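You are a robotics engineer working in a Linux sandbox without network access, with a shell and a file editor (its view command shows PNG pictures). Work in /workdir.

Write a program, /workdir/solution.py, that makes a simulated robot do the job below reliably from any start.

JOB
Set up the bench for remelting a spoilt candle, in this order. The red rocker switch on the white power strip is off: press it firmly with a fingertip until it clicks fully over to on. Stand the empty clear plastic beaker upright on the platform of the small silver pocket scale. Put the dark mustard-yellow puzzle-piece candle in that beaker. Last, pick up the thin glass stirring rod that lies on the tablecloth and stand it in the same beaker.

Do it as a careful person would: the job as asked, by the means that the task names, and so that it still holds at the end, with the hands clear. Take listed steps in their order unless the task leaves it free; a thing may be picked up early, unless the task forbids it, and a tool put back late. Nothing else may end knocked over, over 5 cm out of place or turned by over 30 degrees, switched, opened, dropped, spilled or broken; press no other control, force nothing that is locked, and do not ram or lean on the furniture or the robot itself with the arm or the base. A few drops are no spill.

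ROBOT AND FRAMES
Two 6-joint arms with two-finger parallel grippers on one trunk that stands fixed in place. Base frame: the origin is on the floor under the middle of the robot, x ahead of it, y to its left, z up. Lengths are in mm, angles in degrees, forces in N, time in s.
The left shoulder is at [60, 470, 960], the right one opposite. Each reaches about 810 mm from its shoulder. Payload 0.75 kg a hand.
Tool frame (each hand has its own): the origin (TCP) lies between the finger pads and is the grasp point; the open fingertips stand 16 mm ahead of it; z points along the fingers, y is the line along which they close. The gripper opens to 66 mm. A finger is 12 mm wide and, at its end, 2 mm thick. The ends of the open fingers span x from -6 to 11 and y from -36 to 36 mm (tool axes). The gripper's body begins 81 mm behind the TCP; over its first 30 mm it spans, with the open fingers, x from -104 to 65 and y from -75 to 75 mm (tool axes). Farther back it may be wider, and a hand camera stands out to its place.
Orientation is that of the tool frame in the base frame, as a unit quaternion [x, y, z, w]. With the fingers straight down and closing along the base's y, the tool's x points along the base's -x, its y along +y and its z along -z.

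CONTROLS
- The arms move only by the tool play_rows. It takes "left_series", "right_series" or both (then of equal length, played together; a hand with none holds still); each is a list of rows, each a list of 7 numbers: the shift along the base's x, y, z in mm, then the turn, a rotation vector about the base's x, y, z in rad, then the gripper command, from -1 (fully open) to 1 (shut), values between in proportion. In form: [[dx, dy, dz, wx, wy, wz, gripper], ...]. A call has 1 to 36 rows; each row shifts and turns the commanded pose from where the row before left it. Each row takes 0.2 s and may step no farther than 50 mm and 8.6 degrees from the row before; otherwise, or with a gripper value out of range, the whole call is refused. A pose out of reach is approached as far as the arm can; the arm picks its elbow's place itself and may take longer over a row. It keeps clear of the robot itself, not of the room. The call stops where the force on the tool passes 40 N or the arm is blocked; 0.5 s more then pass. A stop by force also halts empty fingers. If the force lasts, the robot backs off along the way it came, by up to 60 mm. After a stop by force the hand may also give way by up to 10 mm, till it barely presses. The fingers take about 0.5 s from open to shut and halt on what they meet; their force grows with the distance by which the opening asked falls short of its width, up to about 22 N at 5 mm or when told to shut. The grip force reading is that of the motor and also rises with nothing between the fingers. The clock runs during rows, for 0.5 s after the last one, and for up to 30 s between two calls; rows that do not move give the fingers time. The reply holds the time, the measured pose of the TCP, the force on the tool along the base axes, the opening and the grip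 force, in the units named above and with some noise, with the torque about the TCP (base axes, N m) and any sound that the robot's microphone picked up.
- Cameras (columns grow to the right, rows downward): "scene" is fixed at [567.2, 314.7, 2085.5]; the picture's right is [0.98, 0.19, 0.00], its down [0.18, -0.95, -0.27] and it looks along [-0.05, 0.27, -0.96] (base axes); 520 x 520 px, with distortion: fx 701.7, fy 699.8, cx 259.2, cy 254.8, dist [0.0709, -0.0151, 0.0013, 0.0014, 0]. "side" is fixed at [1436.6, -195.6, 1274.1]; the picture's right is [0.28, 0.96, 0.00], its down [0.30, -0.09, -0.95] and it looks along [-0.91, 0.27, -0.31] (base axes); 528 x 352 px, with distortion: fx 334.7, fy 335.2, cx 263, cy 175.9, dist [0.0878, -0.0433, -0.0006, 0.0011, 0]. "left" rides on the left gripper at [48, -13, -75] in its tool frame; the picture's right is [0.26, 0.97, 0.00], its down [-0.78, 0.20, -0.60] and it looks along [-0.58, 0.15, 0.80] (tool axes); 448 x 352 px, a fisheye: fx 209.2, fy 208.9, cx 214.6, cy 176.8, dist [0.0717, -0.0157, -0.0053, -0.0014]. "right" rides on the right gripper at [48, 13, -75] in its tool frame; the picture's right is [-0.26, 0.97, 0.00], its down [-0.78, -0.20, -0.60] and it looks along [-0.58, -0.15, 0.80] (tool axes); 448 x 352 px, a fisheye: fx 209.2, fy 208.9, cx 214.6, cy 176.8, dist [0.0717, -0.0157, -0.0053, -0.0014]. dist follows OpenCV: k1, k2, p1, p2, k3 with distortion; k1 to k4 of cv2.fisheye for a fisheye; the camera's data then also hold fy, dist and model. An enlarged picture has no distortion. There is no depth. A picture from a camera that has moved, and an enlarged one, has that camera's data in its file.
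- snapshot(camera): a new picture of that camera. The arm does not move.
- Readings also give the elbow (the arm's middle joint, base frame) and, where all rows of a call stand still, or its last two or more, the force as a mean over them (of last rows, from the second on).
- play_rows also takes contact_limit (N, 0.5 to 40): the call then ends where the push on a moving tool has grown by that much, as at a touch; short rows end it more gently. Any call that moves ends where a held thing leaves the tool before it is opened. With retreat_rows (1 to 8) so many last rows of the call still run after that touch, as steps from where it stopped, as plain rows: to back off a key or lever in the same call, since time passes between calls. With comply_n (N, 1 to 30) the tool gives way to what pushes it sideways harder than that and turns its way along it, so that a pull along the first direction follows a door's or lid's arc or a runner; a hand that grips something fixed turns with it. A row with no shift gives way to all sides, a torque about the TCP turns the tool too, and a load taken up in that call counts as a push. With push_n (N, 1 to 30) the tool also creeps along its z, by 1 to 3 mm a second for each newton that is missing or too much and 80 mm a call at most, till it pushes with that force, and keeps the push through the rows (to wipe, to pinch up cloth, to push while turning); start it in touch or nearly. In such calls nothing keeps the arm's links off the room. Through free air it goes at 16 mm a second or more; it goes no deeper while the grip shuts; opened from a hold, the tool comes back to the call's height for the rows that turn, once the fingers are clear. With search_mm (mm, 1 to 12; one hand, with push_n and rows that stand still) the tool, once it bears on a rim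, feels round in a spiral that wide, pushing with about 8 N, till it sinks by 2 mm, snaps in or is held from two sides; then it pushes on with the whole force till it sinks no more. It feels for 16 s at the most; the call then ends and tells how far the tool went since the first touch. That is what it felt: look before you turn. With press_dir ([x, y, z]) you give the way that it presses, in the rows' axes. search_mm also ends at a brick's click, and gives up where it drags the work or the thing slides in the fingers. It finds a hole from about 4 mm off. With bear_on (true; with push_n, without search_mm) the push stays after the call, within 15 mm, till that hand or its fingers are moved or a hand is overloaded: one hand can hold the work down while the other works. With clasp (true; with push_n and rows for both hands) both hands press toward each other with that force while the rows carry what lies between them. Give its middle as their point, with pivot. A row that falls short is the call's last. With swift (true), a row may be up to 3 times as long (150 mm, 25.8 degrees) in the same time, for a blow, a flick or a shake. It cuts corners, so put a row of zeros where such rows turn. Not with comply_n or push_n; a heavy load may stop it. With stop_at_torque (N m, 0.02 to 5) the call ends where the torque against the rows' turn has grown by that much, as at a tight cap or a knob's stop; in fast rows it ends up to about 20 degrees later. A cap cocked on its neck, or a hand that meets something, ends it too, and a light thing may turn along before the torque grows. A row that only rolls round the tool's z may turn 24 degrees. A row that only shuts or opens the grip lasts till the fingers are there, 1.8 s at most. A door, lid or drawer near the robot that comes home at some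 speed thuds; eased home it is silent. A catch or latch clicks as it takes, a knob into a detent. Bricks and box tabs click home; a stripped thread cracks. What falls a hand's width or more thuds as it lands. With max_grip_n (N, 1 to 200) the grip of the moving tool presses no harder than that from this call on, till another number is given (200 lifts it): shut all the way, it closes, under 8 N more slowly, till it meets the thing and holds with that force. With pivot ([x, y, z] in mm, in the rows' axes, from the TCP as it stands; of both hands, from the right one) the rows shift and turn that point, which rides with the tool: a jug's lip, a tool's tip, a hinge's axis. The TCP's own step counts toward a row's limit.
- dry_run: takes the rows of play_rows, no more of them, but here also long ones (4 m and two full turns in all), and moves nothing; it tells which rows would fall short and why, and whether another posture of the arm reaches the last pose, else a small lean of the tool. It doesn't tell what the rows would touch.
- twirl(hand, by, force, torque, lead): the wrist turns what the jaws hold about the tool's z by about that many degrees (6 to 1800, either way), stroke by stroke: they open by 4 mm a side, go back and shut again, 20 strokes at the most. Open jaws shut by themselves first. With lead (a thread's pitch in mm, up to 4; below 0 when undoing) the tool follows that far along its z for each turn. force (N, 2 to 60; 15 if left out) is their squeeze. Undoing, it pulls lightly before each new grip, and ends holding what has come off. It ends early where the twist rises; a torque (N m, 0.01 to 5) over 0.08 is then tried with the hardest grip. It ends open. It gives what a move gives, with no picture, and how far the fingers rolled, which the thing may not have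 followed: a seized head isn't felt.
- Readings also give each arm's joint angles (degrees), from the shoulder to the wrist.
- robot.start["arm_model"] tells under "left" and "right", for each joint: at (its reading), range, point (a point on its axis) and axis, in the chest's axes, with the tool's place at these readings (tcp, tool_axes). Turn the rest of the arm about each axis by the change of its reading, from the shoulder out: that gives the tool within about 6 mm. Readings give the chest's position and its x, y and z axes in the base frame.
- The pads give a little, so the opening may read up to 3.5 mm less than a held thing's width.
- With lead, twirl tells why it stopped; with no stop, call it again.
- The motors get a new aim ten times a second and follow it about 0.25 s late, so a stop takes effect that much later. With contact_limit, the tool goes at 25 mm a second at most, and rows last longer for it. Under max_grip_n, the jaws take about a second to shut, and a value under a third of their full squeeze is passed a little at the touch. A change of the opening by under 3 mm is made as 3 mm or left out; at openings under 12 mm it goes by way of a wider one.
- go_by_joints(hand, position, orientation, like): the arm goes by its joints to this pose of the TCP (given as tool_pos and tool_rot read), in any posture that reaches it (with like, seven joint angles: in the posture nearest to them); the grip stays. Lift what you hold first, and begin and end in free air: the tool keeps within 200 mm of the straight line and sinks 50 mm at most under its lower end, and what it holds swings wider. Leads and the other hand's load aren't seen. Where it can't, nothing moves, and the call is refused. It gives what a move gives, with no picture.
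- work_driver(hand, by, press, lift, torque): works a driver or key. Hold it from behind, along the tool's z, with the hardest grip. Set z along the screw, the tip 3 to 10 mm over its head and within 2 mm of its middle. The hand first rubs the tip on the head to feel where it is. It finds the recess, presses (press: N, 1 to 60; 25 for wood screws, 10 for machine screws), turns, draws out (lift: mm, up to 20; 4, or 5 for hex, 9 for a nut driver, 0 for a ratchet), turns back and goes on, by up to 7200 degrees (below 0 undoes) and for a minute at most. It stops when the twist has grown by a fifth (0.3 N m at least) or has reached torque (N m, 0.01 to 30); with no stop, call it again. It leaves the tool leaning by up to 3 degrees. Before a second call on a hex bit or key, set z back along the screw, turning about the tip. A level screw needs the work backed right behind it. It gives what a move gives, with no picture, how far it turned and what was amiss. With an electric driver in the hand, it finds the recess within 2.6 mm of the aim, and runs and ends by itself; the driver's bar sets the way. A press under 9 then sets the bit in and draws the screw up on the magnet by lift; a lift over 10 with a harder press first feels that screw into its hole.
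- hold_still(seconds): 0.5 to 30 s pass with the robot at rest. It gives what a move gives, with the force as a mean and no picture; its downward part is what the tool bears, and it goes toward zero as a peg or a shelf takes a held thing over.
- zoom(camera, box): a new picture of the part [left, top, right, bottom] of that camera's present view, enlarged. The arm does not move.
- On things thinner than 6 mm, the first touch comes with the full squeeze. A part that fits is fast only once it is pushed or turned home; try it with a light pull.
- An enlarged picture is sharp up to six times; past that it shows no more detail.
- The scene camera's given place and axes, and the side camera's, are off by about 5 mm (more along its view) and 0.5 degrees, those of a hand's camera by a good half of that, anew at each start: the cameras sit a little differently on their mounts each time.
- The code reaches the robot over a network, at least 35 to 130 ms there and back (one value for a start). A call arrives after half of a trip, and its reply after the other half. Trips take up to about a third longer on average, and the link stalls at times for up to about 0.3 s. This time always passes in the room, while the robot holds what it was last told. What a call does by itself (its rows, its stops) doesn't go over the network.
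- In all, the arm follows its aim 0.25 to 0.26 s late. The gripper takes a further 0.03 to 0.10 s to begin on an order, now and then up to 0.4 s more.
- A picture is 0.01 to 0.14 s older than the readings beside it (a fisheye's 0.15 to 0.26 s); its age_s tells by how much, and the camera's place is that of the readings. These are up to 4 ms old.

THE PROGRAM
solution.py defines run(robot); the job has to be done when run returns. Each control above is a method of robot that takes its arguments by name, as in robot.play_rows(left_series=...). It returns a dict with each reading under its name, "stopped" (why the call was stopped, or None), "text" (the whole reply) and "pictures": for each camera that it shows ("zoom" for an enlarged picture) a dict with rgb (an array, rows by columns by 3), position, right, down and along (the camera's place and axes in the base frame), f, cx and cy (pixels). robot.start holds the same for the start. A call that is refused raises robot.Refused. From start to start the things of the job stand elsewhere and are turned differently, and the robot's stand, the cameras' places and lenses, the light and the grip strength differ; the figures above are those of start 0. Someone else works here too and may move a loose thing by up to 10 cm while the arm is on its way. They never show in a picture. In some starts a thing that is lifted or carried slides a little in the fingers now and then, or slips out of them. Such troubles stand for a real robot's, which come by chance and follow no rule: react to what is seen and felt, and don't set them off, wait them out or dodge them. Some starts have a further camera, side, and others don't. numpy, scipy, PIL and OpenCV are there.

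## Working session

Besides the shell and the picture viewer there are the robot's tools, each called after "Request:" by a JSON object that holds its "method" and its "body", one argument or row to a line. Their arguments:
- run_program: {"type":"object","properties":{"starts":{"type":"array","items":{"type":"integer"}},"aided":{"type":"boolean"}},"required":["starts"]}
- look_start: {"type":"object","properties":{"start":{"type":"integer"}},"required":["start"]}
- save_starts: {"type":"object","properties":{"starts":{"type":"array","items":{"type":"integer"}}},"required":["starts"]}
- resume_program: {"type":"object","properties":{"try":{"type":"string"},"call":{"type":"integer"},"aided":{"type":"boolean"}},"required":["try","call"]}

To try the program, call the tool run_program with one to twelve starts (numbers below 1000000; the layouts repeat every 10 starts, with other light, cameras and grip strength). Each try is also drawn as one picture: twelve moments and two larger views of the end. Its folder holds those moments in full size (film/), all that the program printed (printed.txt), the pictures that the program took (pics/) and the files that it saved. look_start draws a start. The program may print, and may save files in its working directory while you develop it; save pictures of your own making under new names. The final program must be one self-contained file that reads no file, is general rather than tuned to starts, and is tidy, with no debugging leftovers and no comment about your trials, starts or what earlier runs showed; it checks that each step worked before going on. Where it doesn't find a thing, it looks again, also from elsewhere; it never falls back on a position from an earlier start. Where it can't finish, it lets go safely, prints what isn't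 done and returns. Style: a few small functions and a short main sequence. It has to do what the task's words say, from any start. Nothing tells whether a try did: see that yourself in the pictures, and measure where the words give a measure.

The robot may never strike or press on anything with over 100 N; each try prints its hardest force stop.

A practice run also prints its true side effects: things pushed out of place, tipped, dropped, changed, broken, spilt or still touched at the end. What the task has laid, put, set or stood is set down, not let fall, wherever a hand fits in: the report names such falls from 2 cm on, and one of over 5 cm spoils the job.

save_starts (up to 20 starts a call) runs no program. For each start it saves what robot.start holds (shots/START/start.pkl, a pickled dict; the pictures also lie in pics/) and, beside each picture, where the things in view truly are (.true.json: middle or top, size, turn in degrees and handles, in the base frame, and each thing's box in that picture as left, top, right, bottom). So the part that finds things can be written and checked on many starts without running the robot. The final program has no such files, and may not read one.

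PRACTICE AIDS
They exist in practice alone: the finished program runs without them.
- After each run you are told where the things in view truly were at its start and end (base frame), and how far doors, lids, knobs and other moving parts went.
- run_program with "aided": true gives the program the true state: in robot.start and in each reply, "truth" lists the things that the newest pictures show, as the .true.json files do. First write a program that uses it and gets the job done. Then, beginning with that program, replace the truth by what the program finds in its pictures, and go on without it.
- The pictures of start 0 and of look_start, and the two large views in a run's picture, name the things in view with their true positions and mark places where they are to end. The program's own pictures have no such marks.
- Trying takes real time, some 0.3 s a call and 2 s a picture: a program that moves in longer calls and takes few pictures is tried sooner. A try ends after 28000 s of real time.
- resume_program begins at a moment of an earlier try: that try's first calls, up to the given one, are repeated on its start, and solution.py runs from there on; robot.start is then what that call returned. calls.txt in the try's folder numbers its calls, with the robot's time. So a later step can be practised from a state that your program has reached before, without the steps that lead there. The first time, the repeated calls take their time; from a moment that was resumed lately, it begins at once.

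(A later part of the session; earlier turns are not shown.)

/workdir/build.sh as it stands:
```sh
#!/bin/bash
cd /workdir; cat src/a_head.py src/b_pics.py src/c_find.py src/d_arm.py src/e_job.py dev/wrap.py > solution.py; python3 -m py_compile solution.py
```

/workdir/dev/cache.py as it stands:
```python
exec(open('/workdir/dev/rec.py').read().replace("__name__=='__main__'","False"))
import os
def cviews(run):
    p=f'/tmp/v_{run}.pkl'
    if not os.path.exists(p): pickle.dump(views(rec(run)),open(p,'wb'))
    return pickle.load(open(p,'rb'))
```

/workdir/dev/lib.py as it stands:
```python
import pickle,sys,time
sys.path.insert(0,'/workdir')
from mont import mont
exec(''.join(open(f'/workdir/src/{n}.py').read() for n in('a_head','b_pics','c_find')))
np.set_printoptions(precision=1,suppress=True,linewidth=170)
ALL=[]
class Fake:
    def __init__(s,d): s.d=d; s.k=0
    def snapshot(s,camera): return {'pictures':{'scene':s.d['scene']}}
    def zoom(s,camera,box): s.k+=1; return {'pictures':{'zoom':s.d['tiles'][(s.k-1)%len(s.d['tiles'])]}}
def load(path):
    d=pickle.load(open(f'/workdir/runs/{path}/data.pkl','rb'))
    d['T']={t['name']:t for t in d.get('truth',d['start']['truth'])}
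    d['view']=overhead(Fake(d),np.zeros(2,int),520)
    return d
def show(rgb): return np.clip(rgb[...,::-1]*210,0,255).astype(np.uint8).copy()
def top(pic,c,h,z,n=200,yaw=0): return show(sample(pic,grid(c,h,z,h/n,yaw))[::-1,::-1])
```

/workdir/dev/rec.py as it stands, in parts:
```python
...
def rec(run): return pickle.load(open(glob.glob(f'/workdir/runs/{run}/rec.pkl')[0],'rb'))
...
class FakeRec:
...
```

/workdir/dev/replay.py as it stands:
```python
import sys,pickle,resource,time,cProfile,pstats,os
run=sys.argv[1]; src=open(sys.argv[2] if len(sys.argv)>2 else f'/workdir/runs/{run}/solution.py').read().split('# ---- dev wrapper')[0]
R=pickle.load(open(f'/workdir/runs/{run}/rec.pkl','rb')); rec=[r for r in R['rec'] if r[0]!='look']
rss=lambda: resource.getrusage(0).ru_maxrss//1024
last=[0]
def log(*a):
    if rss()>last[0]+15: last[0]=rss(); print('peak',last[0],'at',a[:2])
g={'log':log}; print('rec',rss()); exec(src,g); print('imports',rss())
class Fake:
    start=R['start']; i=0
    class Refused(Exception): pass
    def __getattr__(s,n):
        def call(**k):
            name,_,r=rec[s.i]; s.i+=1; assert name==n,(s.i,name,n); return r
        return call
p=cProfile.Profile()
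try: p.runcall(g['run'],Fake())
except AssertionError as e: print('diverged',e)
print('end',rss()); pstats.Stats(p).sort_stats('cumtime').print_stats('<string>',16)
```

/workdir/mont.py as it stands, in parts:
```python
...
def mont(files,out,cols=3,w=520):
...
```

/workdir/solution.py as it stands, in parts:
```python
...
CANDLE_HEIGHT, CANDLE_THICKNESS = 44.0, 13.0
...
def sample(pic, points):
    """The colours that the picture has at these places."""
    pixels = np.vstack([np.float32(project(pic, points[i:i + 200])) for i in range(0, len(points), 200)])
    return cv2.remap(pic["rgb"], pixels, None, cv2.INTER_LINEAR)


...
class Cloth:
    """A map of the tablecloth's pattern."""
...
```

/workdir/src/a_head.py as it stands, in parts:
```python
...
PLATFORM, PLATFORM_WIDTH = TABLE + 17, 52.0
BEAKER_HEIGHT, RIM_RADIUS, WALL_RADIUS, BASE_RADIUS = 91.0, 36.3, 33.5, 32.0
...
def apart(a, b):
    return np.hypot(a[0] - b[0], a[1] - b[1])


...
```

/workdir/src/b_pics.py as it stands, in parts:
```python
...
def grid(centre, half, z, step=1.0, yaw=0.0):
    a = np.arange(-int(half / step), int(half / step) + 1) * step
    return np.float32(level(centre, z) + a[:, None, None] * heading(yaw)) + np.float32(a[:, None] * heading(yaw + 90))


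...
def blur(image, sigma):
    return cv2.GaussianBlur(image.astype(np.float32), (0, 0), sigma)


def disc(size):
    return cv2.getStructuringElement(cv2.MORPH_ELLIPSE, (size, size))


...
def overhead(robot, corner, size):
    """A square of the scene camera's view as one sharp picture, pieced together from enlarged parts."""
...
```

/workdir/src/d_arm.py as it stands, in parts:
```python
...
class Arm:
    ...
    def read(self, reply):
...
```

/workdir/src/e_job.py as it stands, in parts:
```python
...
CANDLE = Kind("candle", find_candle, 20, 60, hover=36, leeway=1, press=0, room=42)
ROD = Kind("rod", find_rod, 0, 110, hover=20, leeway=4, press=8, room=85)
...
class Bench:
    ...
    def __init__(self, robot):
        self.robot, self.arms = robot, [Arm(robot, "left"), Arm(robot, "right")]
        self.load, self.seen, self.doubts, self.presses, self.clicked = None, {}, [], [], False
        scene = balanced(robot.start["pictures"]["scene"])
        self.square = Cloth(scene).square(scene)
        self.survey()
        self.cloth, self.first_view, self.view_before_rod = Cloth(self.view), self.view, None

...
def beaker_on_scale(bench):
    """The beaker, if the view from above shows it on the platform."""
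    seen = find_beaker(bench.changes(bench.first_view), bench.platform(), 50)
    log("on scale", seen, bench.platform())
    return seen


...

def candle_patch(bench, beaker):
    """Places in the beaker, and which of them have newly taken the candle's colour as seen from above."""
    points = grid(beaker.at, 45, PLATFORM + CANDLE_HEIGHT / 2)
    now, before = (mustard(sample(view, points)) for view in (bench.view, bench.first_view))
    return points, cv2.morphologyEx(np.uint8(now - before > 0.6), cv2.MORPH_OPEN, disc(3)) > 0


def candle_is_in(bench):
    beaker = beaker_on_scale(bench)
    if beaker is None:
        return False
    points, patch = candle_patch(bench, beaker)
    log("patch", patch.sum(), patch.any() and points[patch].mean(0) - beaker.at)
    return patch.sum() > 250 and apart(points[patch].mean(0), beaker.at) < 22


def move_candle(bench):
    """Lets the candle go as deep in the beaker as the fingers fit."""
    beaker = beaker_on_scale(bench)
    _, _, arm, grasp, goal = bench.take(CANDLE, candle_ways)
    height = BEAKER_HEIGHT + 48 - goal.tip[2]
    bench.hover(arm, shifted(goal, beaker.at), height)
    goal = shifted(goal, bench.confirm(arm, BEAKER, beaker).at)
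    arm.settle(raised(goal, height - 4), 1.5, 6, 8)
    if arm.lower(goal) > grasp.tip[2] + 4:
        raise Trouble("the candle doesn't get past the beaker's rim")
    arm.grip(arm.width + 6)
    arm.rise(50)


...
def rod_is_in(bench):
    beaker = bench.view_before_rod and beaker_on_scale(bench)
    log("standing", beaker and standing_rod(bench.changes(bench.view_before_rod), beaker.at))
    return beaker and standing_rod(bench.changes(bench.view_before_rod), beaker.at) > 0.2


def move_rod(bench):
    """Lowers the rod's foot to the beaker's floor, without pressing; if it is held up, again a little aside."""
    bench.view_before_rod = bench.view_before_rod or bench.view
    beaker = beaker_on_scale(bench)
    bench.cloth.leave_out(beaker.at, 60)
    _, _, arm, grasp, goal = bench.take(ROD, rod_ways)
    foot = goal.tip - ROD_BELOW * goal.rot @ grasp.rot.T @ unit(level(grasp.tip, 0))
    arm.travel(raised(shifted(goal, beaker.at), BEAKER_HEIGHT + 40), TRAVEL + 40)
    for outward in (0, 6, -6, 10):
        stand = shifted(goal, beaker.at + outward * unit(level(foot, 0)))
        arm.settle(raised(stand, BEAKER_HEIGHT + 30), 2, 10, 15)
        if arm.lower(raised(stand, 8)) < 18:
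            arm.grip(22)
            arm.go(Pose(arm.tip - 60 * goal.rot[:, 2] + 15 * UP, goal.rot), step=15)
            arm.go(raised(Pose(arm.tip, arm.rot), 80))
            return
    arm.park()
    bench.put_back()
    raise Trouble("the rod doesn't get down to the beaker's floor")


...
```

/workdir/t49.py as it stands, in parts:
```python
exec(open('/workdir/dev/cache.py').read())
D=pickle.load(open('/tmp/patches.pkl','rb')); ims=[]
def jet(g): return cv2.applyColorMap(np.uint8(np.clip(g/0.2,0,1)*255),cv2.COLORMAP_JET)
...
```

View /workdir/pics/a.png

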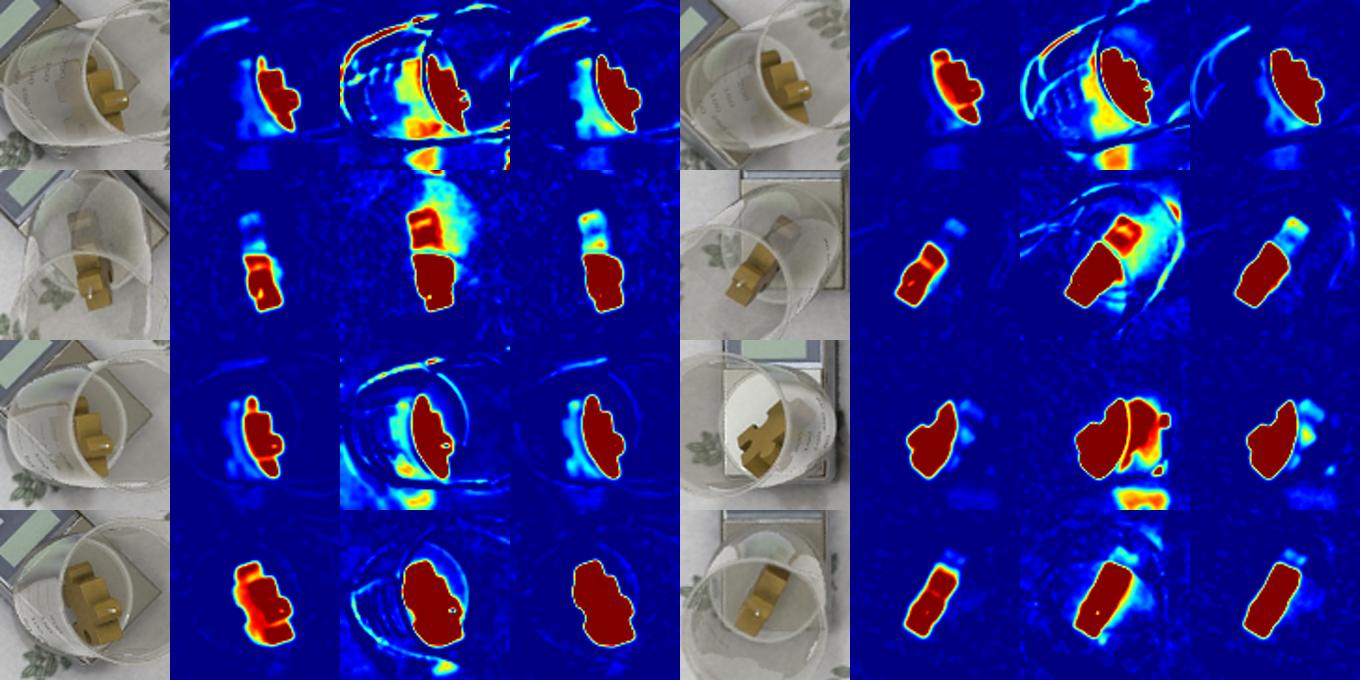

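```bash
cd /workdir && cat > t50.py <<'EOF'
exec(open('/workdir/dev/cache.py').read())
D=pickle.load(open('/tmp/patches.pkl','rb'))
def back(it,to):
    d=(it['at']-to['at'])[:2]
    return cv2.warpAffine(it['now'],np.float32([[1,0,d[1]],[0,1,d[0]]]),(91,91),borderMode=cv2.BORDER_REPLICATE)
def patch(e,f,weakonly=False):
    at,eye=f['at'],f['eye']; points=grid(at,45,PLATFORM+22)
    before,now=(blur(v[...,2],1)/(blur(v[...,0],1)+0.01) for v in (back(e,f),f['now']))
    mouth=at+(at-eye)*(BEAKER_HEIGHT-22)/(eye[2]-at[2]-BEAKER_HEIGHT)
    m=apart(points.T,mouth).T<RIM_RADIUS
    p=(before-now>np.where(m,0.2,0.04))&(apart(points.T,at).T<RIM_RADIUS)
    if weakonly: p&=~m
    p=cv2.morphologyEx(np.uint8(p),cv2.MORPH_OPEN,disc(5))>0
    return int(p.sum()),(round(float(apart(points[p].mean(0),at))) if p.any() else None)
pos=[];neg=[]
for run,L in D.items():
    E=[it for it in L if it['rel'] is None or np.hypot(*it['rel'][:2])>35 or it['rel'][2]>20]; F=[it for it in L if not any(it is x for x in E)]
    if not E: continue
    ang=round(np.degrees(np.arctan2(apart(E[0]['eye'],E[0]['at']),E[0]['eye'][2]-800)))
    for f in F:
        e=[x for x in E if x['k']<f['k']]
        if e: pos.append((*patch(e[0],f),run,f['k'],ang,int(f['rel'][2]),patch(e[0],f,True)[0]))
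    for f in E[1:]: neg.append((*patch(E[0],f),run,f['k'],round(float(apart(E[0]['at'],f['at']))),None if f['rel'] is None else f['rel'].tolist()))
print(len(pos),*sorted(pos)[:8],sep='\n'); print('far',*sorted(pos,key=lambda p:-(p[1] or 0))[:5],sep='\n'); print(len(neg),*sorted(neg,key=lambda n:-n[0])[:6],sep='\n'); print(max(n[4] for n in neg))
EOF
python3 t50.py
```

```text
138
(469, 7, '018_start49', 6, 9, -18, 0)
(508, 5, '018_start48', 4, 4, -19, 0)
(509, 6, '020_start61', 4, 8, -19, 0)
(519, 5, '016_start36', 4, 8, -18, 0)
(521, 7, '020_start66', 5, 5, -19, 0)
(533, 3, '015_start6', 3, 17, -19, 30)
(535, 8, '021_start78', 4, 13, -19, 0)
(536, 6, '015_start8', 3, 4, -18, 0)
far
(1449, 15, '016_start33', 5, 16, -19, 855)
(1457, 15, '016_start33', 6, 16, -19, 863)
(1447, 15, '016_start33', 7, 16, -19, 851)
(1452, 15, '016_start33', 8, 16, -19, 857)
(1456, 15, '016_start33', 9, 16, -19, 861)
30
(60, 21, '026_start1010', 3, 12, [-14.0, -231.0, -40.0])
(0, None, '019_start56', 3, 0, [-55.0, -76.0, -56.0])
(0, None, '019_start56', 4, 0, [-55.0, -76.0, -56.0])
(0, None, '019_start56', 5, 0, [-55.0, -76.0, -56.0])
(0, None, '019_start56', 6, 0, [-55.0, -76.0, -56.0])
(0, None, '019_start56', 7, 0, [-55.0, -76.0, -56.0])
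12
```

```bash
cd /workdir && cat >> t50.py <<'EOF'
ims=[]
for it in D['016_start33'][:5]: print(it['k'],it['at'],it['rel']); ims.append(show(it['now']))
for p in sorted(pos,key=lambda p:-p[-1])[:40]: print(p[2:4],p[-1],end='; ')
mont(ims,'pics/a.png',5,200)
EOF
python3 t50.py | tail -6
```

```text
2 [500.9  27.6 777. ] [ -53. -199.  -40.]
3 [499.9  27.6 777. ] [ -5.  -4. -19.]
4 [499.9  27.6 777. ] [ -5.  -4. -19.]
5 [473.9  16.6 777. ] [ -5.   0. -19.]
6 [473.9  16.6 777. ] [ -5.   0. -19.]
('016_start33', 22) 872; ('016_start33', 17) 870; ('016_start33', 14) 869; ('016_start33', 12) 868; ('016_start33', 15) 868; ('016_start33', 21) 868; ('016_start33', 11) 865; ('016_start33', 6) 863; ('016_start33', 9) 861; ('016_start33', 18) 860; ('016_start33', 10) 858; ('016_start33', 13) 858; ('016_start33', 8) 857; ('016_start33', 5) 855; ('016_start33', 20) 854; ('016_start33', 7) 851; ('016_start33', 19) 851; ('016_start33', 16) 846; ('018_start40', 3) 381; ('018_start41', 5) 320; ('021_start70', 3) 305; ('026_start1010', 8) 286; ('018_start41', 4) 285; ('015_start5', 3) 284; ('026_start1010', 12) 280; ('026_start1010', 7) 276; ('026_start1010', 6) 275; ('026_start1010', 5) 273; ('026_start1010', 13) 273; ('026_start1010', 4) 272; ('026_start1010', 9) 269; ('015_start5', 4) 263; ('026_start1010', 10) 260; ('026_start1010', 15) 257; ('026_start1010', 14) 246; ('026_start1010', 11) 244; ('026_start80', 3) 152; ('026_start80', 7) 152; ('026_start80', 5) 151; ('026_start80', 8) 150; 
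```

View /workdir/pics/a.png

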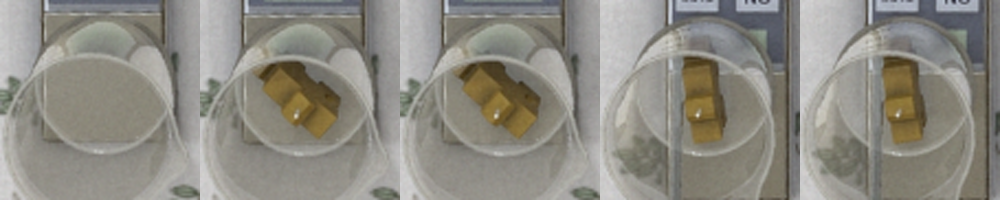

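```bash
cd /workdir && python3 - <<'EOF'
p='src/e_job.py'; s=open(p).read()
a=s.index('def candle_patch('); b=s.index('def move_candle(')
s=s[:a]+'''def candle_patch(bench, beaker):
    """Places in the beaker, and which of them have turned yellow. Behind its milky wall a faint tint is enough."""
    points, eye = grid(beaker.at, 45, PLATFORM + CANDLE_HEIGHT / 2), bench.view["position"]
    before, now = (blur(sample(view, points), 1) + 0.01 for view in (bench.view_before[CANDLE], bench.view))
    yellower = before[..., 2] / before[..., 0] - now[..., 2] / now[..., 0]
    mouth = beaker.at + (beaker.at - eye) * (BEAKER_HEIGHT - CANDLE_HEIGHT / 2) / (eye[2] - PLATFORM - BEAKER_HEIGHT)
    inside, bare = (apart(points.T, centre).T < RIM_RADIUS for centre in (beaker.at, mouth))
    patch = inside & (yellower > np.where(bare, 0.2, 0.04))
    return points, cv2.morphologyEx(np.uint8(patch), cv2.MORPH_OPEN, disc(5)) > 0


def candle_is_in(bench):
    beaker = CANDLE in bench.view_before and beaker_on_scale(bench)
    if not beaker:
        return False
    points, patch = candle_patch(bench, beaker)
    log("patch", patch.sum(), patch.any() and points[patch].mean(0) - beaker.at)
    return patch.sum() > 200 and apart(points[patch].mean(0), beaker.at) < 22


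'''+s[b:]
s=s.replace('''as deep in the beaker as the fingers fit."""
''','''as deep in the beaker as the fingers fit."""
    bench.view_before.setdefault(CANDLE, bench.view)
''')
s=s.replace("self.cloth, self.first_view, self.view_before_rod = Cloth(self.view), self.view, None","self.cloth, self.first_view, self.view_before = Cloth(self.view), self.view, {}")
s=s.replace("beaker = bench.view_before_rod and beaker_on_scale(bench)","beaker = ROD in bench.view_before and beaker_on_scale(bench)")
s=s.replace("    bench.view_before_rod = bench.view_before_rod or bench.view\n","    bench.view_before.setdefault(ROD, bench.view)\n")
s=s.replace("bench.view_before_rod","bench.view_before[ROD]")
open(p,'w').write(s)
EOF
grep -n view_before src/e_job.py | cut -c1-140; ./build.sh; python3 dev/replay.py 026_start1040 solution.py 2>&1 | head -8; for r in 80 1010 1040 1100 186 89; do echo $r $(grep -E "^standing" runs/026_start$r/log.txt | cut -d' ' -f2 | uniq | tr '\n' ' ') '|' $(grep -E "^on scale" runs/026_start$r/log.txt | grep -o "score=[0-9.]*" | cut -c7-10| uniq | tr '\n' ' '); done; grep -E "STEP|TROUBLE|^on scale" runs/026_start1010/log.txt | uniq | head -8 | cut -c1-150
```

```text
24:        self.cloth, self.first_view, self.view_before = Cloth(self.view), self.view, {}
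318:    before, now = (blur(sample(view, points), 1) + 0.01 for view in (bench.view_before[CANDLE], bench.view))
327:    beaker = CANDLE in bench.view_before and beaker_on_scale(bench)
337:    bench.view_before.setdefault(CANDLE, bench.view)
396:    beaker = ROD in bench.view_before and beaker_on_scale(bench)
397:    log("standing", beaker and standing_rod(bench.changes(bench.view_before[ROD]), beaker.at))
398:    return beaker and standing_rod(bench.changes(bench.view_before[ROD]), beaker.at) > 0.2
403:    bench.view_before.setdefault(ROD, bench.view)
rec 86
imports 174
peak 404 at ('STEP', 'switch on the power strip')
peak 420 at ('on scale', None)
peak 458 at ('find', 'beaker')
peak 477 at ('on scale', Thing(at=array([622.5972, 666.2813, 777.    ], dtype=float32), yaw=0, score=np.float32(0.5092144), fallen=False))
peak 506 at ('on scale', Thing(at=array([621.62555, 665.9277 , 777.     ], dtype=float32), yaw=0, score=np.float32(0.43821174), fallen=False))
Done.
80 None 0.9 | 0.52 0.46 0.45 0.46 0.45
1010 None | 0.43 0.55 0.45 0.44 0.45
1040 None 0.8 | 0.50 0.43
1100 None 0.83 | 0.43 0.38
186 None 0.86 | 0.57 0.56 0.54
89 None 0.06 0.63 | 0.52 0.51 0.50 0.51
STEP switch on the power strip
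on scale None [627.6 644.9 777. ]
STEP stand the beaker on the scale
on scale None [627.6 644.9 777. ]
on scale Thing(at=array([638.4, 634.7, 777. ], dtype=float32), yaw=0, score=0.43606216, fallen=False) [627.4 644.7 777. ]
STEP stand the beaker on the scale
on scale Thing(at=array([638.4, 634.7, 777. ], dtype=float32), yaw=0, score=0.43606216, fallen=False) [627.4 644.7 777. ]
on scale Thing(at=array([630.2, 642.9, 777. ], dtype=float32), yaw=0, score=0.5571954, fallen=False) [627.2 645.9 777. ]
```

Request:
{"method": "run_program", "body": {
  "starts": [1010,1110,171,172,173,174],
  "aided": true
}}

```text
start 1010: the program ran to its end; ended at 239 s after 239 calls; force stops 0; side effects: none; picture: runs/027_start1010/film.png
truly, at the start (base frame, mm): power strip switch middle [464.0, 836.0, 790.0], turned to -12.0 degrees (shut -12.0, open 12.0); plastic beaker middle [734.0, 498.0, 805.0], turned -144.0 degrees; scale platform top [625.0, 653.0, 777.0], turned -45.0 degrees; puzzle piece candle middle [616.0, 418.0, 782.0], turned 100.0 degrees; glass stirring rod middle [491.0, 463.0, 762.0], turned -45.0 degrees; wax beaker top [734.0, 498.0, 764.0], turned -144.0 degrees
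truly, at the end (base frame, mm): power strip switch middle [464.0, 836.0, 790.0], turned to 12.0 degrees (shut -12.0, open 12.0); plastic beaker middle [630.0, 649.0, 822.0], turned -138.0 degrees; scale platform top [625.0, 653.0, 777.0], turned -45.0 degrees; puzzle piece candle middle [636.0, 651.0, 803.0], turned -165.0 degrees; glass stirring rod middle [627.0, 670.0, 850.0], turned -45.0 degrees; wax beaker top [630.0, 649.0, 781.0], turned -138.0 degrees
truly, parts that move: power strip switch turns from -12 (shut) to 12 (open) degrees: -12 at the start, -12 to 12 on the way, 12 at the end; tare key slides from 0 (shut) to 2 (open) mm: -0 at the start, -0 to -0 on the way, -0 at the end; scale power key slides from 0 (shut) to 2 (open) mm: -0 at the start, -0 to -0 on the way, -0 at the end; heat dial turns from 0 (shut) to 180 (open) degrees: 0 at the start, 0 to 0 on the way, 0 at the end
Done.

start 1110: the program ran to its end; ended at 187 s after 185 calls; force stops 0; side effects: none; picture: runs/027_start1110/film.png
truly, at the start (base frame, mm): power strip switch middle [464.0, 836.0, 790.0], turned to -12.0 degrees (shut -12.0, open 12.0); plastic beaker middle [734.0, 498.0, 805.0], turned -144.0 degrees; scale platform top [625.0, 653.0, 777.0], turned -45.0 degrees; puzzle piece candle middle [616.0, 418.0, 782.0], turned 100.0 degrees; glass stirring rod middle [491.0, 463.0, 762.0], turned -45.0 degrees; wax beaker top [734.0, 498.0, 764.0], turned -144.0 degrees
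truly, at the end (base frame, mm): power strip switch middle [464.0, 836.0, 790.0], turned to 12.0 degrees (shut -12.0, open 12.0); plastic beaker middle [624.0, 647.0, 822.0], turned -119.0 degrees; scale platform top [625.0, 653.0, 777.0], turned -45.0 degrees; puzzle piece candle middle [626.0, 646.0, 804.0], turned -161.0 degrees; glass stirring rod middle [639.0, 658.0, 849.0], turned -50.0 degrees; wax beaker top [624.0, 647.0, 781.0], turned -119.0 degrees
truly, parts that move: power strip switch turns from -12 (shut) to 12 (open) degrees: -12 at the start, -12 to 12 on the way, 12 at the end; scale power key slides from 0 (shut) to 2 (open) mm: -0 at the start, -0 to -0 on the way, -0 at the end; tare key slides from 0 (shut) to 2 (open) mm: -0 at the start, -0 to -0 on the way, -0 at the end; heat dial turns from 0 (shut) to 180 (open) degrees: 0 at the start, 0 to 0 on the way, 0 at the end
Done.

start 171: the program ran to its end; ended at 230 s after 207 calls; force stops 0; side effects: none; picture: runs/027_start171/film.png
truly, at the start (base frame, mm): power strip switch middle [519.0, 263.0, 790.0], turned to -12.0 degrees (shut -12.0, open 12.0); plastic beaker middle [398.0, -105.0, 805.0], turned -34.0 degrees; scale platform top [504.0, 20.0, 777.0], turned -90.0 degrees; puzzle piece candle middle [312.0, -108.0, 782.0], turned 60.0 degrees; glass stirring rod middle [275.0, -20.0, 762.0], turned -90.0 degrees; wax beaker top [398.0, -105.0, 764.0], turned -34.0 degrees; tare key middle [440.0, 6.0, 775.0], slid to -0.0 (shut 0.0, open 2.0); scale power key middle [440.0, 34.0, 775.0], slid to -0.0 (shut 0.0, open 2.0); pocket scale middle [480.0, 20.0, 768.0], turned -90.0 degrees; paper tissue middle [573.0, -187.0, 762.0], its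 own corners [[595.0, -142.0, 760.0], [591.0, -141.0, 761.0], [590.0, -141.0, 761.0], [594.0, -143.0, 762.0]], 29% lying open; paper tissue middle [574.0, -202.0, 765.0], its own corners [[588.0, -154.0, 762.0], [584.0, -153.0, 762.0], [584.0, -154.0, 763.0], [588.0, -155.0, 764.0]], 28% lying open; hot plate cord middle [538.0, 207.0, 749.0]; paper tissue middle [581.0, -213.0, 767.0], its own corners [[585.0, -164.0, 766.0], [581.0, -164.0, 766.0], [581.0, -164.0, 767.0], [585.0, -164.0, 767.0]], 29% lying open; power strip middle [563.0, 263.0, 774.0], turned -90.0 degrees; hot plate plug middle [600.0, 263.0, 790.0], turned -90.0 degrees; wood slice coaster middle [664.0, -51.0, 765.0], turned -50.0 degrees
truly, at the end (base frame, mm): power strip switch middle [519.0, 263.0, 790.0], turned to 12.0 degrees (shut -12.0, open 12.0); plastic beaker middle [499.0, 24.0, 822.0], turned -3.0 degrees; scale platform top [504.0, 20.0, 777.0], turned -90.0 degrees; puzzle piece candle middle [497.0, 24.0, 803.0], turned 135.0 degrees; glass stirring rod middle [518.0, 45.0, 860.0], turned -33.0 degrees; wax beaker top [499.0, 24.0, 781.0], turned -3.0 degrees
truly, parts that move: power strip switch turns from -12 (shut) to 12 (open) degrees: -12 at the start, -12 to 12 on the way, 12 at the end; tare key slides from 0 (shut) to 2 (open) mm: -0 at the start, -0 to -0 on the way, -0 at the end; scale power key slides from 0 (shut) to 2 (open) mm: -0 at the start, -0 to -0 on the way, -0 at the end; heat dial turns from 0 (shut) to 180 (open) degrees: 0 at the start, 0 to 0 on the way, 0 at the end
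Done.

start 172: the program ran to its end; ended at 203 s after 187 calls; force stops 0; side effects: none; picture: runs/027_start172/film.png
truly, at the start (base frame, mm): power strip switch middle [519.0, 263.0, 790.0], turned to -12.0 degrees (shut -12.0, open 12.0); plastic beaker middle [473.0, -116.0, 805.0], turned 112.0 degrees; scale platform top [504.0, 20.0, 777.0], turned -90.0 degrees; puzzle piece candle middle [352.0, 81.0, 782.0], turned 2.0 degrees; glass stirring rod middle [275.0, -20.0, 762.0], turned -90.0 degrees; wax beaker top [473.0, -116.0, 764.0], turned 112.0 degrees; scale power key middle [440.0, 34.0, 775.0], slid to -0.0 (shut 0.0, open 2.0); power strip middle [563.0, 263.0, 774.0], turned -90.0 degrees; hot plate cord middle [538.0, 207.0, 749.0]; hot plate plug middle [600.0, 263.0, 790.0], turned -90.0 degrees; tare key middle [440.0, 6.0, 775.0], slid to -0.0 (shut 0.0, open 2.0); pocket scale middle [480.0, 20.0, 768.0], turned -90.0 degrees; empty tealight tin middle [650.0, 346.0, 855.0], turned -90.0 degrees; empty tealight tin middle [653.0, 322.0, 840.0], turned -91.0 degrees; empty tealight tin middle [649.0, 378.0, 870.0], turned -107.0 degrees; empty tealight tin middle [663.0, 302.0, 847.0], turned -74.0 degrees
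truly, at the end (base frame, mm): power strip switch middle [519.0, 262.0, 790.0], turned to 12.0 degrees (shut -12.0, open 12.0); plastic beaker middle [507.0, 21.0, 822.0], turned 87.0 degrees; scale platform top [504.0, 20.0, 777.0], turned -90.0 degrees; puzzle piece candle middle [514.0, 21.0, 804.0], turned 138.0 degrees; glass stirring rod middle [526.0, 19.0, 849.0], turned -68.0 degrees; wax beaker top [507.0, 21.0, 781.0], turned 87.0 degrees
truly, parts that move: power strip switch turns from -12 (shut) to 12 (open) degrees: -12 at the start, -12 to 12 on the way, 12 at the end; scale power key slides from 0 (shut) to 2 (open) mm: -0 at the start, -0 to -0 on the way, -0 at the end; tare key slides from 0 (shut) to 2 (open) mm: -0 at the start, -0 to -0 on the way, -0 at the end; heat dial turns from 0 (shut) to 180 (open) degrees: 0 at the start, 0 to 0 on the way, 0 at the end
Done.

start 173: the program ran to its end; ended at 227 s after 221 calls; force stops 0; side effects: none; picture: runs/027_start173/film.png
truly, at the start (base frame, mm): power strip switch middle [519.0, 263.0, 790.0], turned to -12.0 degrees (shut -12.0, open 12.0); plastic beaker middle [474.0, -96.0, 805.0], turned -159.0 degrees; scale platform top [504.0, 20.0, 777.0], turned -90.0 degrees; puzzle piece candle middle [454.0, -178.0, 782.0], turned 109.0 degrees; glass stirring rod middle [275.0, -20.0, 762.0], turned -90.0 degrees; wax beaker top [474.0, -96.0, 764.0], turned -159.0 degrees; scale power key middle [440.0, 34.0, 775.0], slid to -0.0 (shut 0.0, open 2.0); tare key middle [440.0, 6.0, 775.0], slid to -0.0 (shut 0.0, open 2.0); pocket scale middle [480.0, 20.0, 768.0], turned -90.0 degrees; hot plate cord middle [538.0, 207.0, 749.0]; power strip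 middle [563.0, 263.0, 774.0], turned -90.0 degrees; hot plate plug middle [600.0, 263.0, 790.0], turned -90.0 degrees; empty tealight tin middle [663.0, 302.0, 847.0], turned -74.0 degrees; empty tealight tin middle [653.0, 322.0, 840.0], turned -91.0 degrees; empty tealight tin middle [675.0, 306.0, 868.0], turned -93.0 degrees; empty tealight tin middle [650.0, 346.0, 855.0], turned -90.0 degrees
truly, at the end (base frame, mm): power strip switch middle [519.0, 263.0, 790.0], turned to 12.0 degrees (shut -12.0, open 12.0); plastic beaker middle [507.0, 26.0, 822.0], turned -132.0 degrees; scale platform top [504.0, 20.0, 777.0], turned -90.0 degrees; puzzle piece candle middle [503.0, 26.0, 803.0], turned -134.0 degrees; glass stirring rod middle [523.0, 34.0, 849.0], turned -105.0 degrees; wax beaker top [507.0, 26.0, 781.0], turned -132.0 degrees
truly, parts that move: power strip switch turns from -12 (shut) to 12 (open) degrees: -12 at the start, -12 to 12 on the way, 12 at the end; scale power key slides from 0 (shut) to 2 (open) mm: -0 at the start, -0 to -0 on the way, -0 at the end; tare key slides from 0 (shut) to 2 (open) mm: -0 at the start, -0 to -0 on the way, -0 at the end; heat dial turns from 0 (shut) to 180 (open) degrees: 0 at the start, 0 to 0 on the way, 0 at the end
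the rod is no longer seen where it was
the rod is no longer seen where it was
Done.

start 174: the program ran to its end; ended at 228 s after 206 calls; force stops 0; side effects: none; picture: runs/027_start174/film.png
truly, at the start (base frame, mm): power strip switch middle [519.0, 263.0, 790.0], turned to -12.0 degrees (shut -12.0, open 12.0); plastic beaker middle [450.0, -156.0, 805.0], turned -129.0 degrees; scale platform top [504.0, 20.0, 777.0], turned -90.0 degrees; puzzle piece candle middle [319.0, -70.0, 782.0], turned -105.0 degrees; glass stirring rod middle [275.0, -20.0, 762.0], turned -90.0 degrees; wax beaker top [450.0, -156.0, 764.0], turned -129.0 degrees; tare key middle [440.0, 6.0, 775.0], slid to -0.0 (shut 0.0, open 2.0); scale power key middle [440.0, 34.0, 775.0], slid to -0.0 (shut 0.0, open 2.0); pocket scale middle [480.0, 20.0, 768.0], turned -90.0 degrees; hot plate cord middle [538.0, 207.0, 749.0]; paper tissue middle [573.0, -187.0, 762.0], its own corners [[595.0, -142.0, 760.0], [591.0, -141.0, 761.0], [590.0, -141.0, 761.0], [594.0, -143.0, 762.0]], 29% lying open; power strip middle [563.0, 263.0, 774.0], turned -90.0 degrees; paper tissue middle [574.0, -202.0, 765.0], its own corners [[588.0, -154.0, 762.0], [584.0, -153.0, 762.0], [584.0, -154.0, 763.0], [588.0, -155.0, 764.0]], 28% lying open; paper tissue middle [581.0, -213.0, 767.0], its own corners [[585.0, -164.0, 766.0], [581.0, -164.0, 766.0], [581.0, -164.0, 767.0], [585.0, -164.0, 767.0]], 29% lying open; hot plate plug middle [600.0, 263.0, 790.0], turned -90.0 degrees; empty tealight tin middle [675.0, 306.0, 868.0], turned -93.0 degrees
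truly, at the end (base frame, mm): power strip switch middle [519.0, 263.0, 790.0], turned to 12.0 degrees (shut -12.0, open 12.0); plastic beaker middle [507.0, 23.0, 822.0], turned -165.0 degrees; scale platform top [504.0, 20.0, 777.0], turned -90.0 degrees; puzzle piece candle middle [505.0, 24.0, 803.0], turned -43.0 degrees; glass stirring rod middle [525.0, 18.0, 849.0], turned -79.0 degrees; wax beaker top [507.0, 23.0, 781.0], turned -165.0 degrees
truly, parts that move: power strip switch turns from -12 (shut) to 12 (open) degrees: -12 at the start, -12 to 12 on the way, 12 at the end; tare key slides from 0 (shut) to 2 (open) mm: -0 at the start, -0 to -0 on the way, -0 at the end; scale power key slides from 0 (shut) to 2 (open) mm: -0 at the start, -0 to -0 on the way, -0 at the end; heat dial turns from 0 (shut) to 180 (open) degrees: 0 at the start, 0 to 0 on the way, 0 at the end
the beaker is no longer seen where it was
Done.
```

```bash
cd /workdir && for r in 027_start173 027_start174 026_start186 026_start89; do echo $r; grep -E "^(find (rod|beaker)|sight (rod|beaker)|TROUBLE)" runs/$r/log.txt | sed 's/, dtype=float32//; s/Thing(at=array//; s/, fallen=False//' | cut -c1-140 | grep -B2 -A2 -E "None" ; done; echo; grep -n -A45 "^way rod" runs/027_start171/log.txt | tail -27 | cut -c1-150; ls runs/027_start171/film | tail -3
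```

```text
027_start173
sight beaker ([505.7,  35.3, 777. ]), yaw=0, score=0.27458388) was [508.7  34.3 777. ] 0 located False
find rod ([278.7, -11.7, 762.5]), yaw=-0.5, score=0.9029430747032166)
sight rod None was [278.7 -11.7 762.5] -0.5 located False
TROUBLE the rod is no longer seen where it was
find rod ([ 295.7, -106.2,  762.5]), yaw=9.0, score=0.4682280421257019)
sight rod None was [ 295.7 -106.2  762.5] 9.0 located True
TROUBLE the rod is no longer seen where it was
find rod ([ 295.7, -106.2,  762.5]), yaw=9.0, score=0.49230003356933594)
sight rod None was [ 295.7 -106.2  762.5] 9.0 located True
027_start174
find beaker ([ 455., -163.,  760.]), yaw=0, score=0.40258262)
sight beaker None was [ 455. -163.  760.] 0 located True
TROUBLE the beaker is no longer seen where it was
find beaker ([ 372., -178.,  760.]), yaw=0, score=0.37327537)
026_start186
find beaker ([423.5,  38.5, 760. ]), yaw=0, score=0.3694209)
sight beaker None was [423.5  38.5 760. ] 0 located True
TROUBLE the beaker is no longer seen where it was
find beaker ([470.5,  -9.5, 760. ]), yaw=0, score=0.3530805)
026_start89
find beaker ([448.5, -27. , 760. ]), yaw=0, score=0.39615068)
sight beaker None was [448.5 -27.  760. ] 0 located True
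TROUBLE the beaker is no longer seen where it was
find beaker ([394.5, -43. , 760. ]), yaw=0, score=0.3886408)

154-  #187 t=185 r n=0 tip [317.6 -17.9 764.8] lag [ 0.3 -3.3 15.8] ang [ -0.1 -14.7   0.8] F [ -5.5 -11.8  17.5] w 3.4 
155-  #188 t=186 r n=5 tip [319.9  -8.3 780.7] lag [ -5.4  -8.2 -18.7] ang [  0.3 -13.7   3. ] F [ 2.   3.8 -6.7] w 3.4 
156-  #189 t=188 r n=2 tip [324.2  -1.9 802.7] lag [ -4.2  -7.2 -18.6] ang [  0.3 -12.2   5.1] F [12.1 14.6 -5.3] w 3.4 
157-  #191 t=199 r n=48 tip [ 506.5   60.3 1023.9] lag [-2.3 -0.3 -2.4] ang [77.9 67.9  0.5] F [-14.5  -9.3  -0.8] w 3.4 
158-  #192 t=200 r n=2 tip [ 523.    46.1 1023. ] lag [-1.2  0.6 -2.9] ang [77.7 68.   0.9] F [-19.9 -12.5  -2.9] w 3.4 
159-  #193 t=201 r n=1 tip [ 521.9   46.3 1020.1] lag [-1.3  1.3  1.1] ang [78.3 68.2  0.4] F [4.7 2.7 5.6] w 3.4 
160-  #194 t=202 r n=1 tip [ 521.1   45.5 1015.3] lag [-1.6  1.   3.2] ang [78.5 68.4  0.3] F [3.2 3.  5.3] w 3.4 
161-  #195 t=203 r n=1 tip [ 520.4   44.7 1008.6] lag [-2.1  0.3  3.4] ang [78.7 68.4  0.4] F [3.6 1.9 5.1] w 3.4 
162-  #196 t=204 r n=1 tip [ 520.1   44.6 1001.5] lag [-2.8 -0.   3.1] ang [78.8 68.5  0.4] F [3.5 1.2 5.6] w 3.4 
163-  #197 t=205 r n=1 tip [521.   45.7 994.4] lag [-2.4  0.8  3. ] ang [78.7 68.4  0.5] F [3.2 1.  5.3] w 3.4 
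164-  #198 t=206 r n=1 tip [521.2  45.7 988.1] lag [-2.2  1.   3.5] ang [78.9 68.4  0.4] F [0.6 0.7 5.6] w 3.4 
165-  #199 t=207 r n=1 tip [520.6  45.5 981.9] lag [-2.6  1.1  4.3] ang [79.  68.6  0.4] F [3.8 2.5 5.8] w 3.4 
166-  #200 t=208 r n=1 tip [521.3  45.3 975.4] lag [-2.2  1.   4.5] ang [79.1 68.7  0.5] F [4.  2.5 5. ] w 3.4 
167-  #201 t=209 r n=1 tip [520.5  45.1 968.7] lag [-2.8  0.9  4.7] ang [79.2 68.7  0.5] F [3.7 1.5 4.8] w 3.4 
168-  #202 t=210 r n=1 tip [521.5  45.2 961.1] lag [-2.1  1.   4. ] ang [79.2 68.7  0.5] F [2.9 3.1 5.1] w 3.4 
169-  #203 t=211 r n=1 tip [521.9  45.8 954.4] lag [-1.5  1.6  4.2] ang [79.2 68.8  0.6] F [2.6 2.3 4.3] w 3.4 
170-  #204 t=212 r n=1 tip [521.   45.4 948. ] lag [-1.9  1.5  4.6] ang [79.4 68.9  0.6] F [3.4 2.3 4.6] w 3.4 
171-  #205 t=213 r n=1 tip [520.4  44.1 941.2] lag [-2.5  0.3  4.6] ang [79.4 68.9  0.6] F [3.4 2.3 4.9] w 3.4 
172-  #206 t=214 r n=1 tip [520.5  44.7 933.7] lag [-2.7  0.3  4. ] ang [79.5 68.9  0.6] F [2.9 3.3 4.8] w 3.4 
173-  #207 t=215 r n=1 tip [520.8  44.9 926.5] lag [-2.8  0.3  3.7] ang [79.5 68.9  0.6] F [2.1 1.2 4.2] w 3.4 
174-  #208 t=216 r n=1 tip [520.8  45.2 919.4] lag [-2.9  0.5  3.4] ang [79.6 69.   0.7] F [3.4 1.6 4.9] w 3.4 
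175-  #209 t=217 r n=1 tip [520.6  44.8 912.4] lag [-3.3  0.1  3.2] ang [79.6 69.   0.7] F [2.9 1.2 4.9] w 3.4 
176-  #210 t=218 r n=1 tip [520.6  44.5 909.2] lag [-3.8 -0.3  3.1] ang [79.5 69.   0.7] F [-0.6 -0.4  3.8] w 3.4 
177-  #211 t=219 r n=0 tip [520.4  44.  907.2] lag [-3.9 -0.7  1.2] ang [79.6 68.7  0.8] F [-5.  -2.5  3.2] w 21.7 
178-  #212 t=221 r n=5 tip [508.7 -10.  922.8] lag [  0.1   0.9 -21.2] ang [79.  67.7  2.4] F [16.8 10.3 -6.3] w 21.7 
179-  #213 t=222 r n=2 tip [511.  -11.3 974.6] lag [  0.1   0.6 -26.1] ang [78.5 65.4  4.8] F [-1.1 -0.6 -8.3] w 21.7 
180-  #214 t=228 r n=25 tip [ 254.  -470.4 1111.2] lag [1.4 2.1 1.8] ang [-3.4 -4.6 -0.2] F [ 1.2  1.8 -8.1] w 21.7 
09_175s.png
10_206s.png
11_230s.png
```

```bash
cd /workdir && cat > t51.py <<'EOF'
exec(open('/workdir/dev/cache.py').read())
ims=[]
for run in sys.argv[1:]:
    R=rec(run); idx=[i for i,(n,k,r) in enumerate(R['rec']) if n=='snapshot' and k['camera']=='scene']
    V=[]
    for i in idx[-2:]:
        b0,b8=R['rec'][i+1][1]['box'],R['rec'][i+9][1]['box']; V.append(overhead(FakeRec(R,i),np.array(b0[:2]),b8[2]-b0[0]))
    import re
    at=np.array(eval(re.findall(r'on scale Thing\(at=array\((\[.*?\])',open(f'runs/{run}/log.txt').read())[-1]))
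    ims+=[top(v,at,75,800,200) for v in V]
mont(ims,'pics/a.png',4 if len(ims)>2 else 2,340)
EOF
python3 t51.py 027_start171; grep -E "^way rod" runs/027_start171/log.txt; python3 dev/rec.py 027_start171 186 230 0 0 brc
```

```text
way rod 8.21 -12.36 right [  0. -15.   0.] [39.   0.   0.9] goal [ 16.6  20.5 124.3] giver 3.73 right taker -14.45 left
186 b [499, 24, 822] yaw -3.0 tilt 0 z [777.0, 868.0]
186 c [497, 24, 803] yaw 135.0 tilt 0 z [781.0, 825.0]
186 r [275, -20, 762] yaw -90.0 tilt 90 z [760.0, 765.0]
187 r [276, -20, 763] yaw -90.0 tilt 90 z [759.0, 766.0]
188 r [278, -10, 777] yaw -90.0 tilt 91 z [773.0, 782.0]
189 r [282, -4, 798] yaw -91.0 tilt 92 z [792.0, 805.0]
190 r [448, 27, 961] yaw -54.0 tilt 148 z [891.0, 1030.0]
191 r [502, 58, 984] yaw -33.0 tilt 173 z [904.0, 1063.0]
192 r [519, 44, 983] yaw -33.0 tilt 173 z [903.0, 1062.0]
193 r [518, 45, 980] yaw -33.0 tilt 173 z [900.0, 1059.0]
194 r [517, 44, 975] yaw -33.0 tilt 173 z [895.0, 1055.0]
195 r [517, 43, 968] yaw -33.0 tilt 173 z [889.0, 1048.0]
196 r [516, 43, 961] yaw -33.0 tilt 173 z [881.0, 1041.0]
197 r [517, 44, 954] yaw -33.0 tilt 173 z [874.0, 1034.0]
198 r [517, 44, 948] yaw -33.0 tilt 173 z [868.0, 1027.0]
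199 r [517, 44, 942] yaw -33.0 tilt 173 z [862.0, 1022.0]
200 r [517, 44, 935] yaw -32.0 tilt 174 z [855.0, 1015.0]
201 r [517, 43, 928] yaw -32.0 tilt 174 z [848.0, 1008.0]
202 r [518, 43, 921] yaw -32.0 tilt 174 z [841.0, 1001.0]
203 r [518, 44, 914] yaw -32.0 tilt 174 z [834.0, 994.0]
204 r [518, 44, 908] yaw -32.0 tilt 174 z [828.0, 988.0]
205 r [517, 42, 901] yaw -32.0 tilt 174 z [821.0, 981.0]
206 r [517, 43, 893] yaw -32.0 tilt 174 z [814.0, 973.0]
207 r [517, 43, 886] yaw -32.0 tilt 174 z [806.0, 966.0]
208 r [517, 43, 879] yaw -32.0 tilt 174 z [799.0, 959.0]
209 r [517, 43, 872] yaw -32.0 tilt 174 z [792.0, 952.0]
210 r [517, 43, 869] yaw -32.0 tilt 174 z [789.0, 949.0]
211 r [518, 45, 860] yaw -33.0 tilt 171 z [781.0, 940.0]
```

View /workdir/pics/a.png

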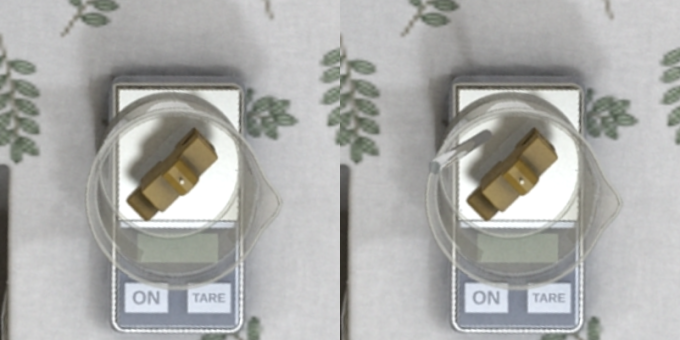

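```bash
cd /workdir && cat > final.sh <<'EOF'
#!/bin/bash
cd /workdir; cat src/a_head.py src/b_pics.py src/c_find.py > /tmp/f.py; printf '\n\n' >> /tmp/f.py; cat src/d_arm.py src/e_job.py >> /tmp/f.py
grep -vE '^\s*log\(' /tmp/f.py | python3 -c "
import sys,re
s=re.sub(r'\n{2,}(?=# -----)', '\n\n\n', sys.stdin.read())
open('solution.py','w').write(s)"
python3 -m py_compile solution.py
EOF
chmod +x final.sh; ./final.sh; wc -l solution.py; awk 'length>120{print FILENAME":"FNR": "length}' solution.py; grep -n "log\b" solution.py; python3 -m pyflakes solution.py 2>&1 | head; python3 - <<'EOF'
import ast,re
s=open('/workdir/solution.py').read(); t=ast.parse(s)
names=[n.name for n in ast.walk(t) if isinstance(n,(ast.FunctionDef,ast.ClassDef))]+[x.id for n in t.body if isinstance(n,ast.Assign) for y in n.targets for x in ast.walk(y) if isinstance(x,ast.Name)]
print('unused',[n for n in names if len(re.findall(r'\b'+n+r'\b',s))<2])
print(sorted(((n.end_lineno-n.lineno+1,n.name) for n in ast.walk(t) if isinstance(n,ast.FunctionDef)),reverse=True)[:8])
EOF
awk 'length>120{print FNR": "$0}' solution.py
```

```text
1140 solution.py
solution.py:227: 121
solution.py:672: 130
solution.py:883: 125
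solution.py:974: 125
solution.py:1074: 126
python3.13: No module named pyflakes
unused []
[(24, 'locate'), (21, 'pick'), (20, 'press_switch'), (19, 'move_rod'), (19, 'matches'), (17, 'measure_fingers'), (17, 'fit_candle'), (16, 'views')]
227:                 fine = [(l - r) / (2 * (l - 2 * m + r) - 1e-9) for l, m, r in (fit[u - 1:u + 2, v], fit[u, v - 1:v + 2])]
672:         return self.corrected(self.robot.zoom(camera=self.side, box=[x - size, y - size, x + size, y + size])["pictures"]["zoom"])
883:     strain, spin = min((arm.strain(shifted(pose, at, outward + spin)) + abs(spin) / 10, spin) for spin in range(-30, 31, 10))
974:                        if np.hypot(fingers[:, 0] + ahead, fingers[:, 1])[fingers[:, 2] < depth].max(initial=0) < WALL_RADIUS)
1074:             path = [Pose(first.tip + k * (last.tip - first.tip) + 100 * UP, pointing(*(a + k * (b - a)))) for k in (0.4, 0.7)]
```

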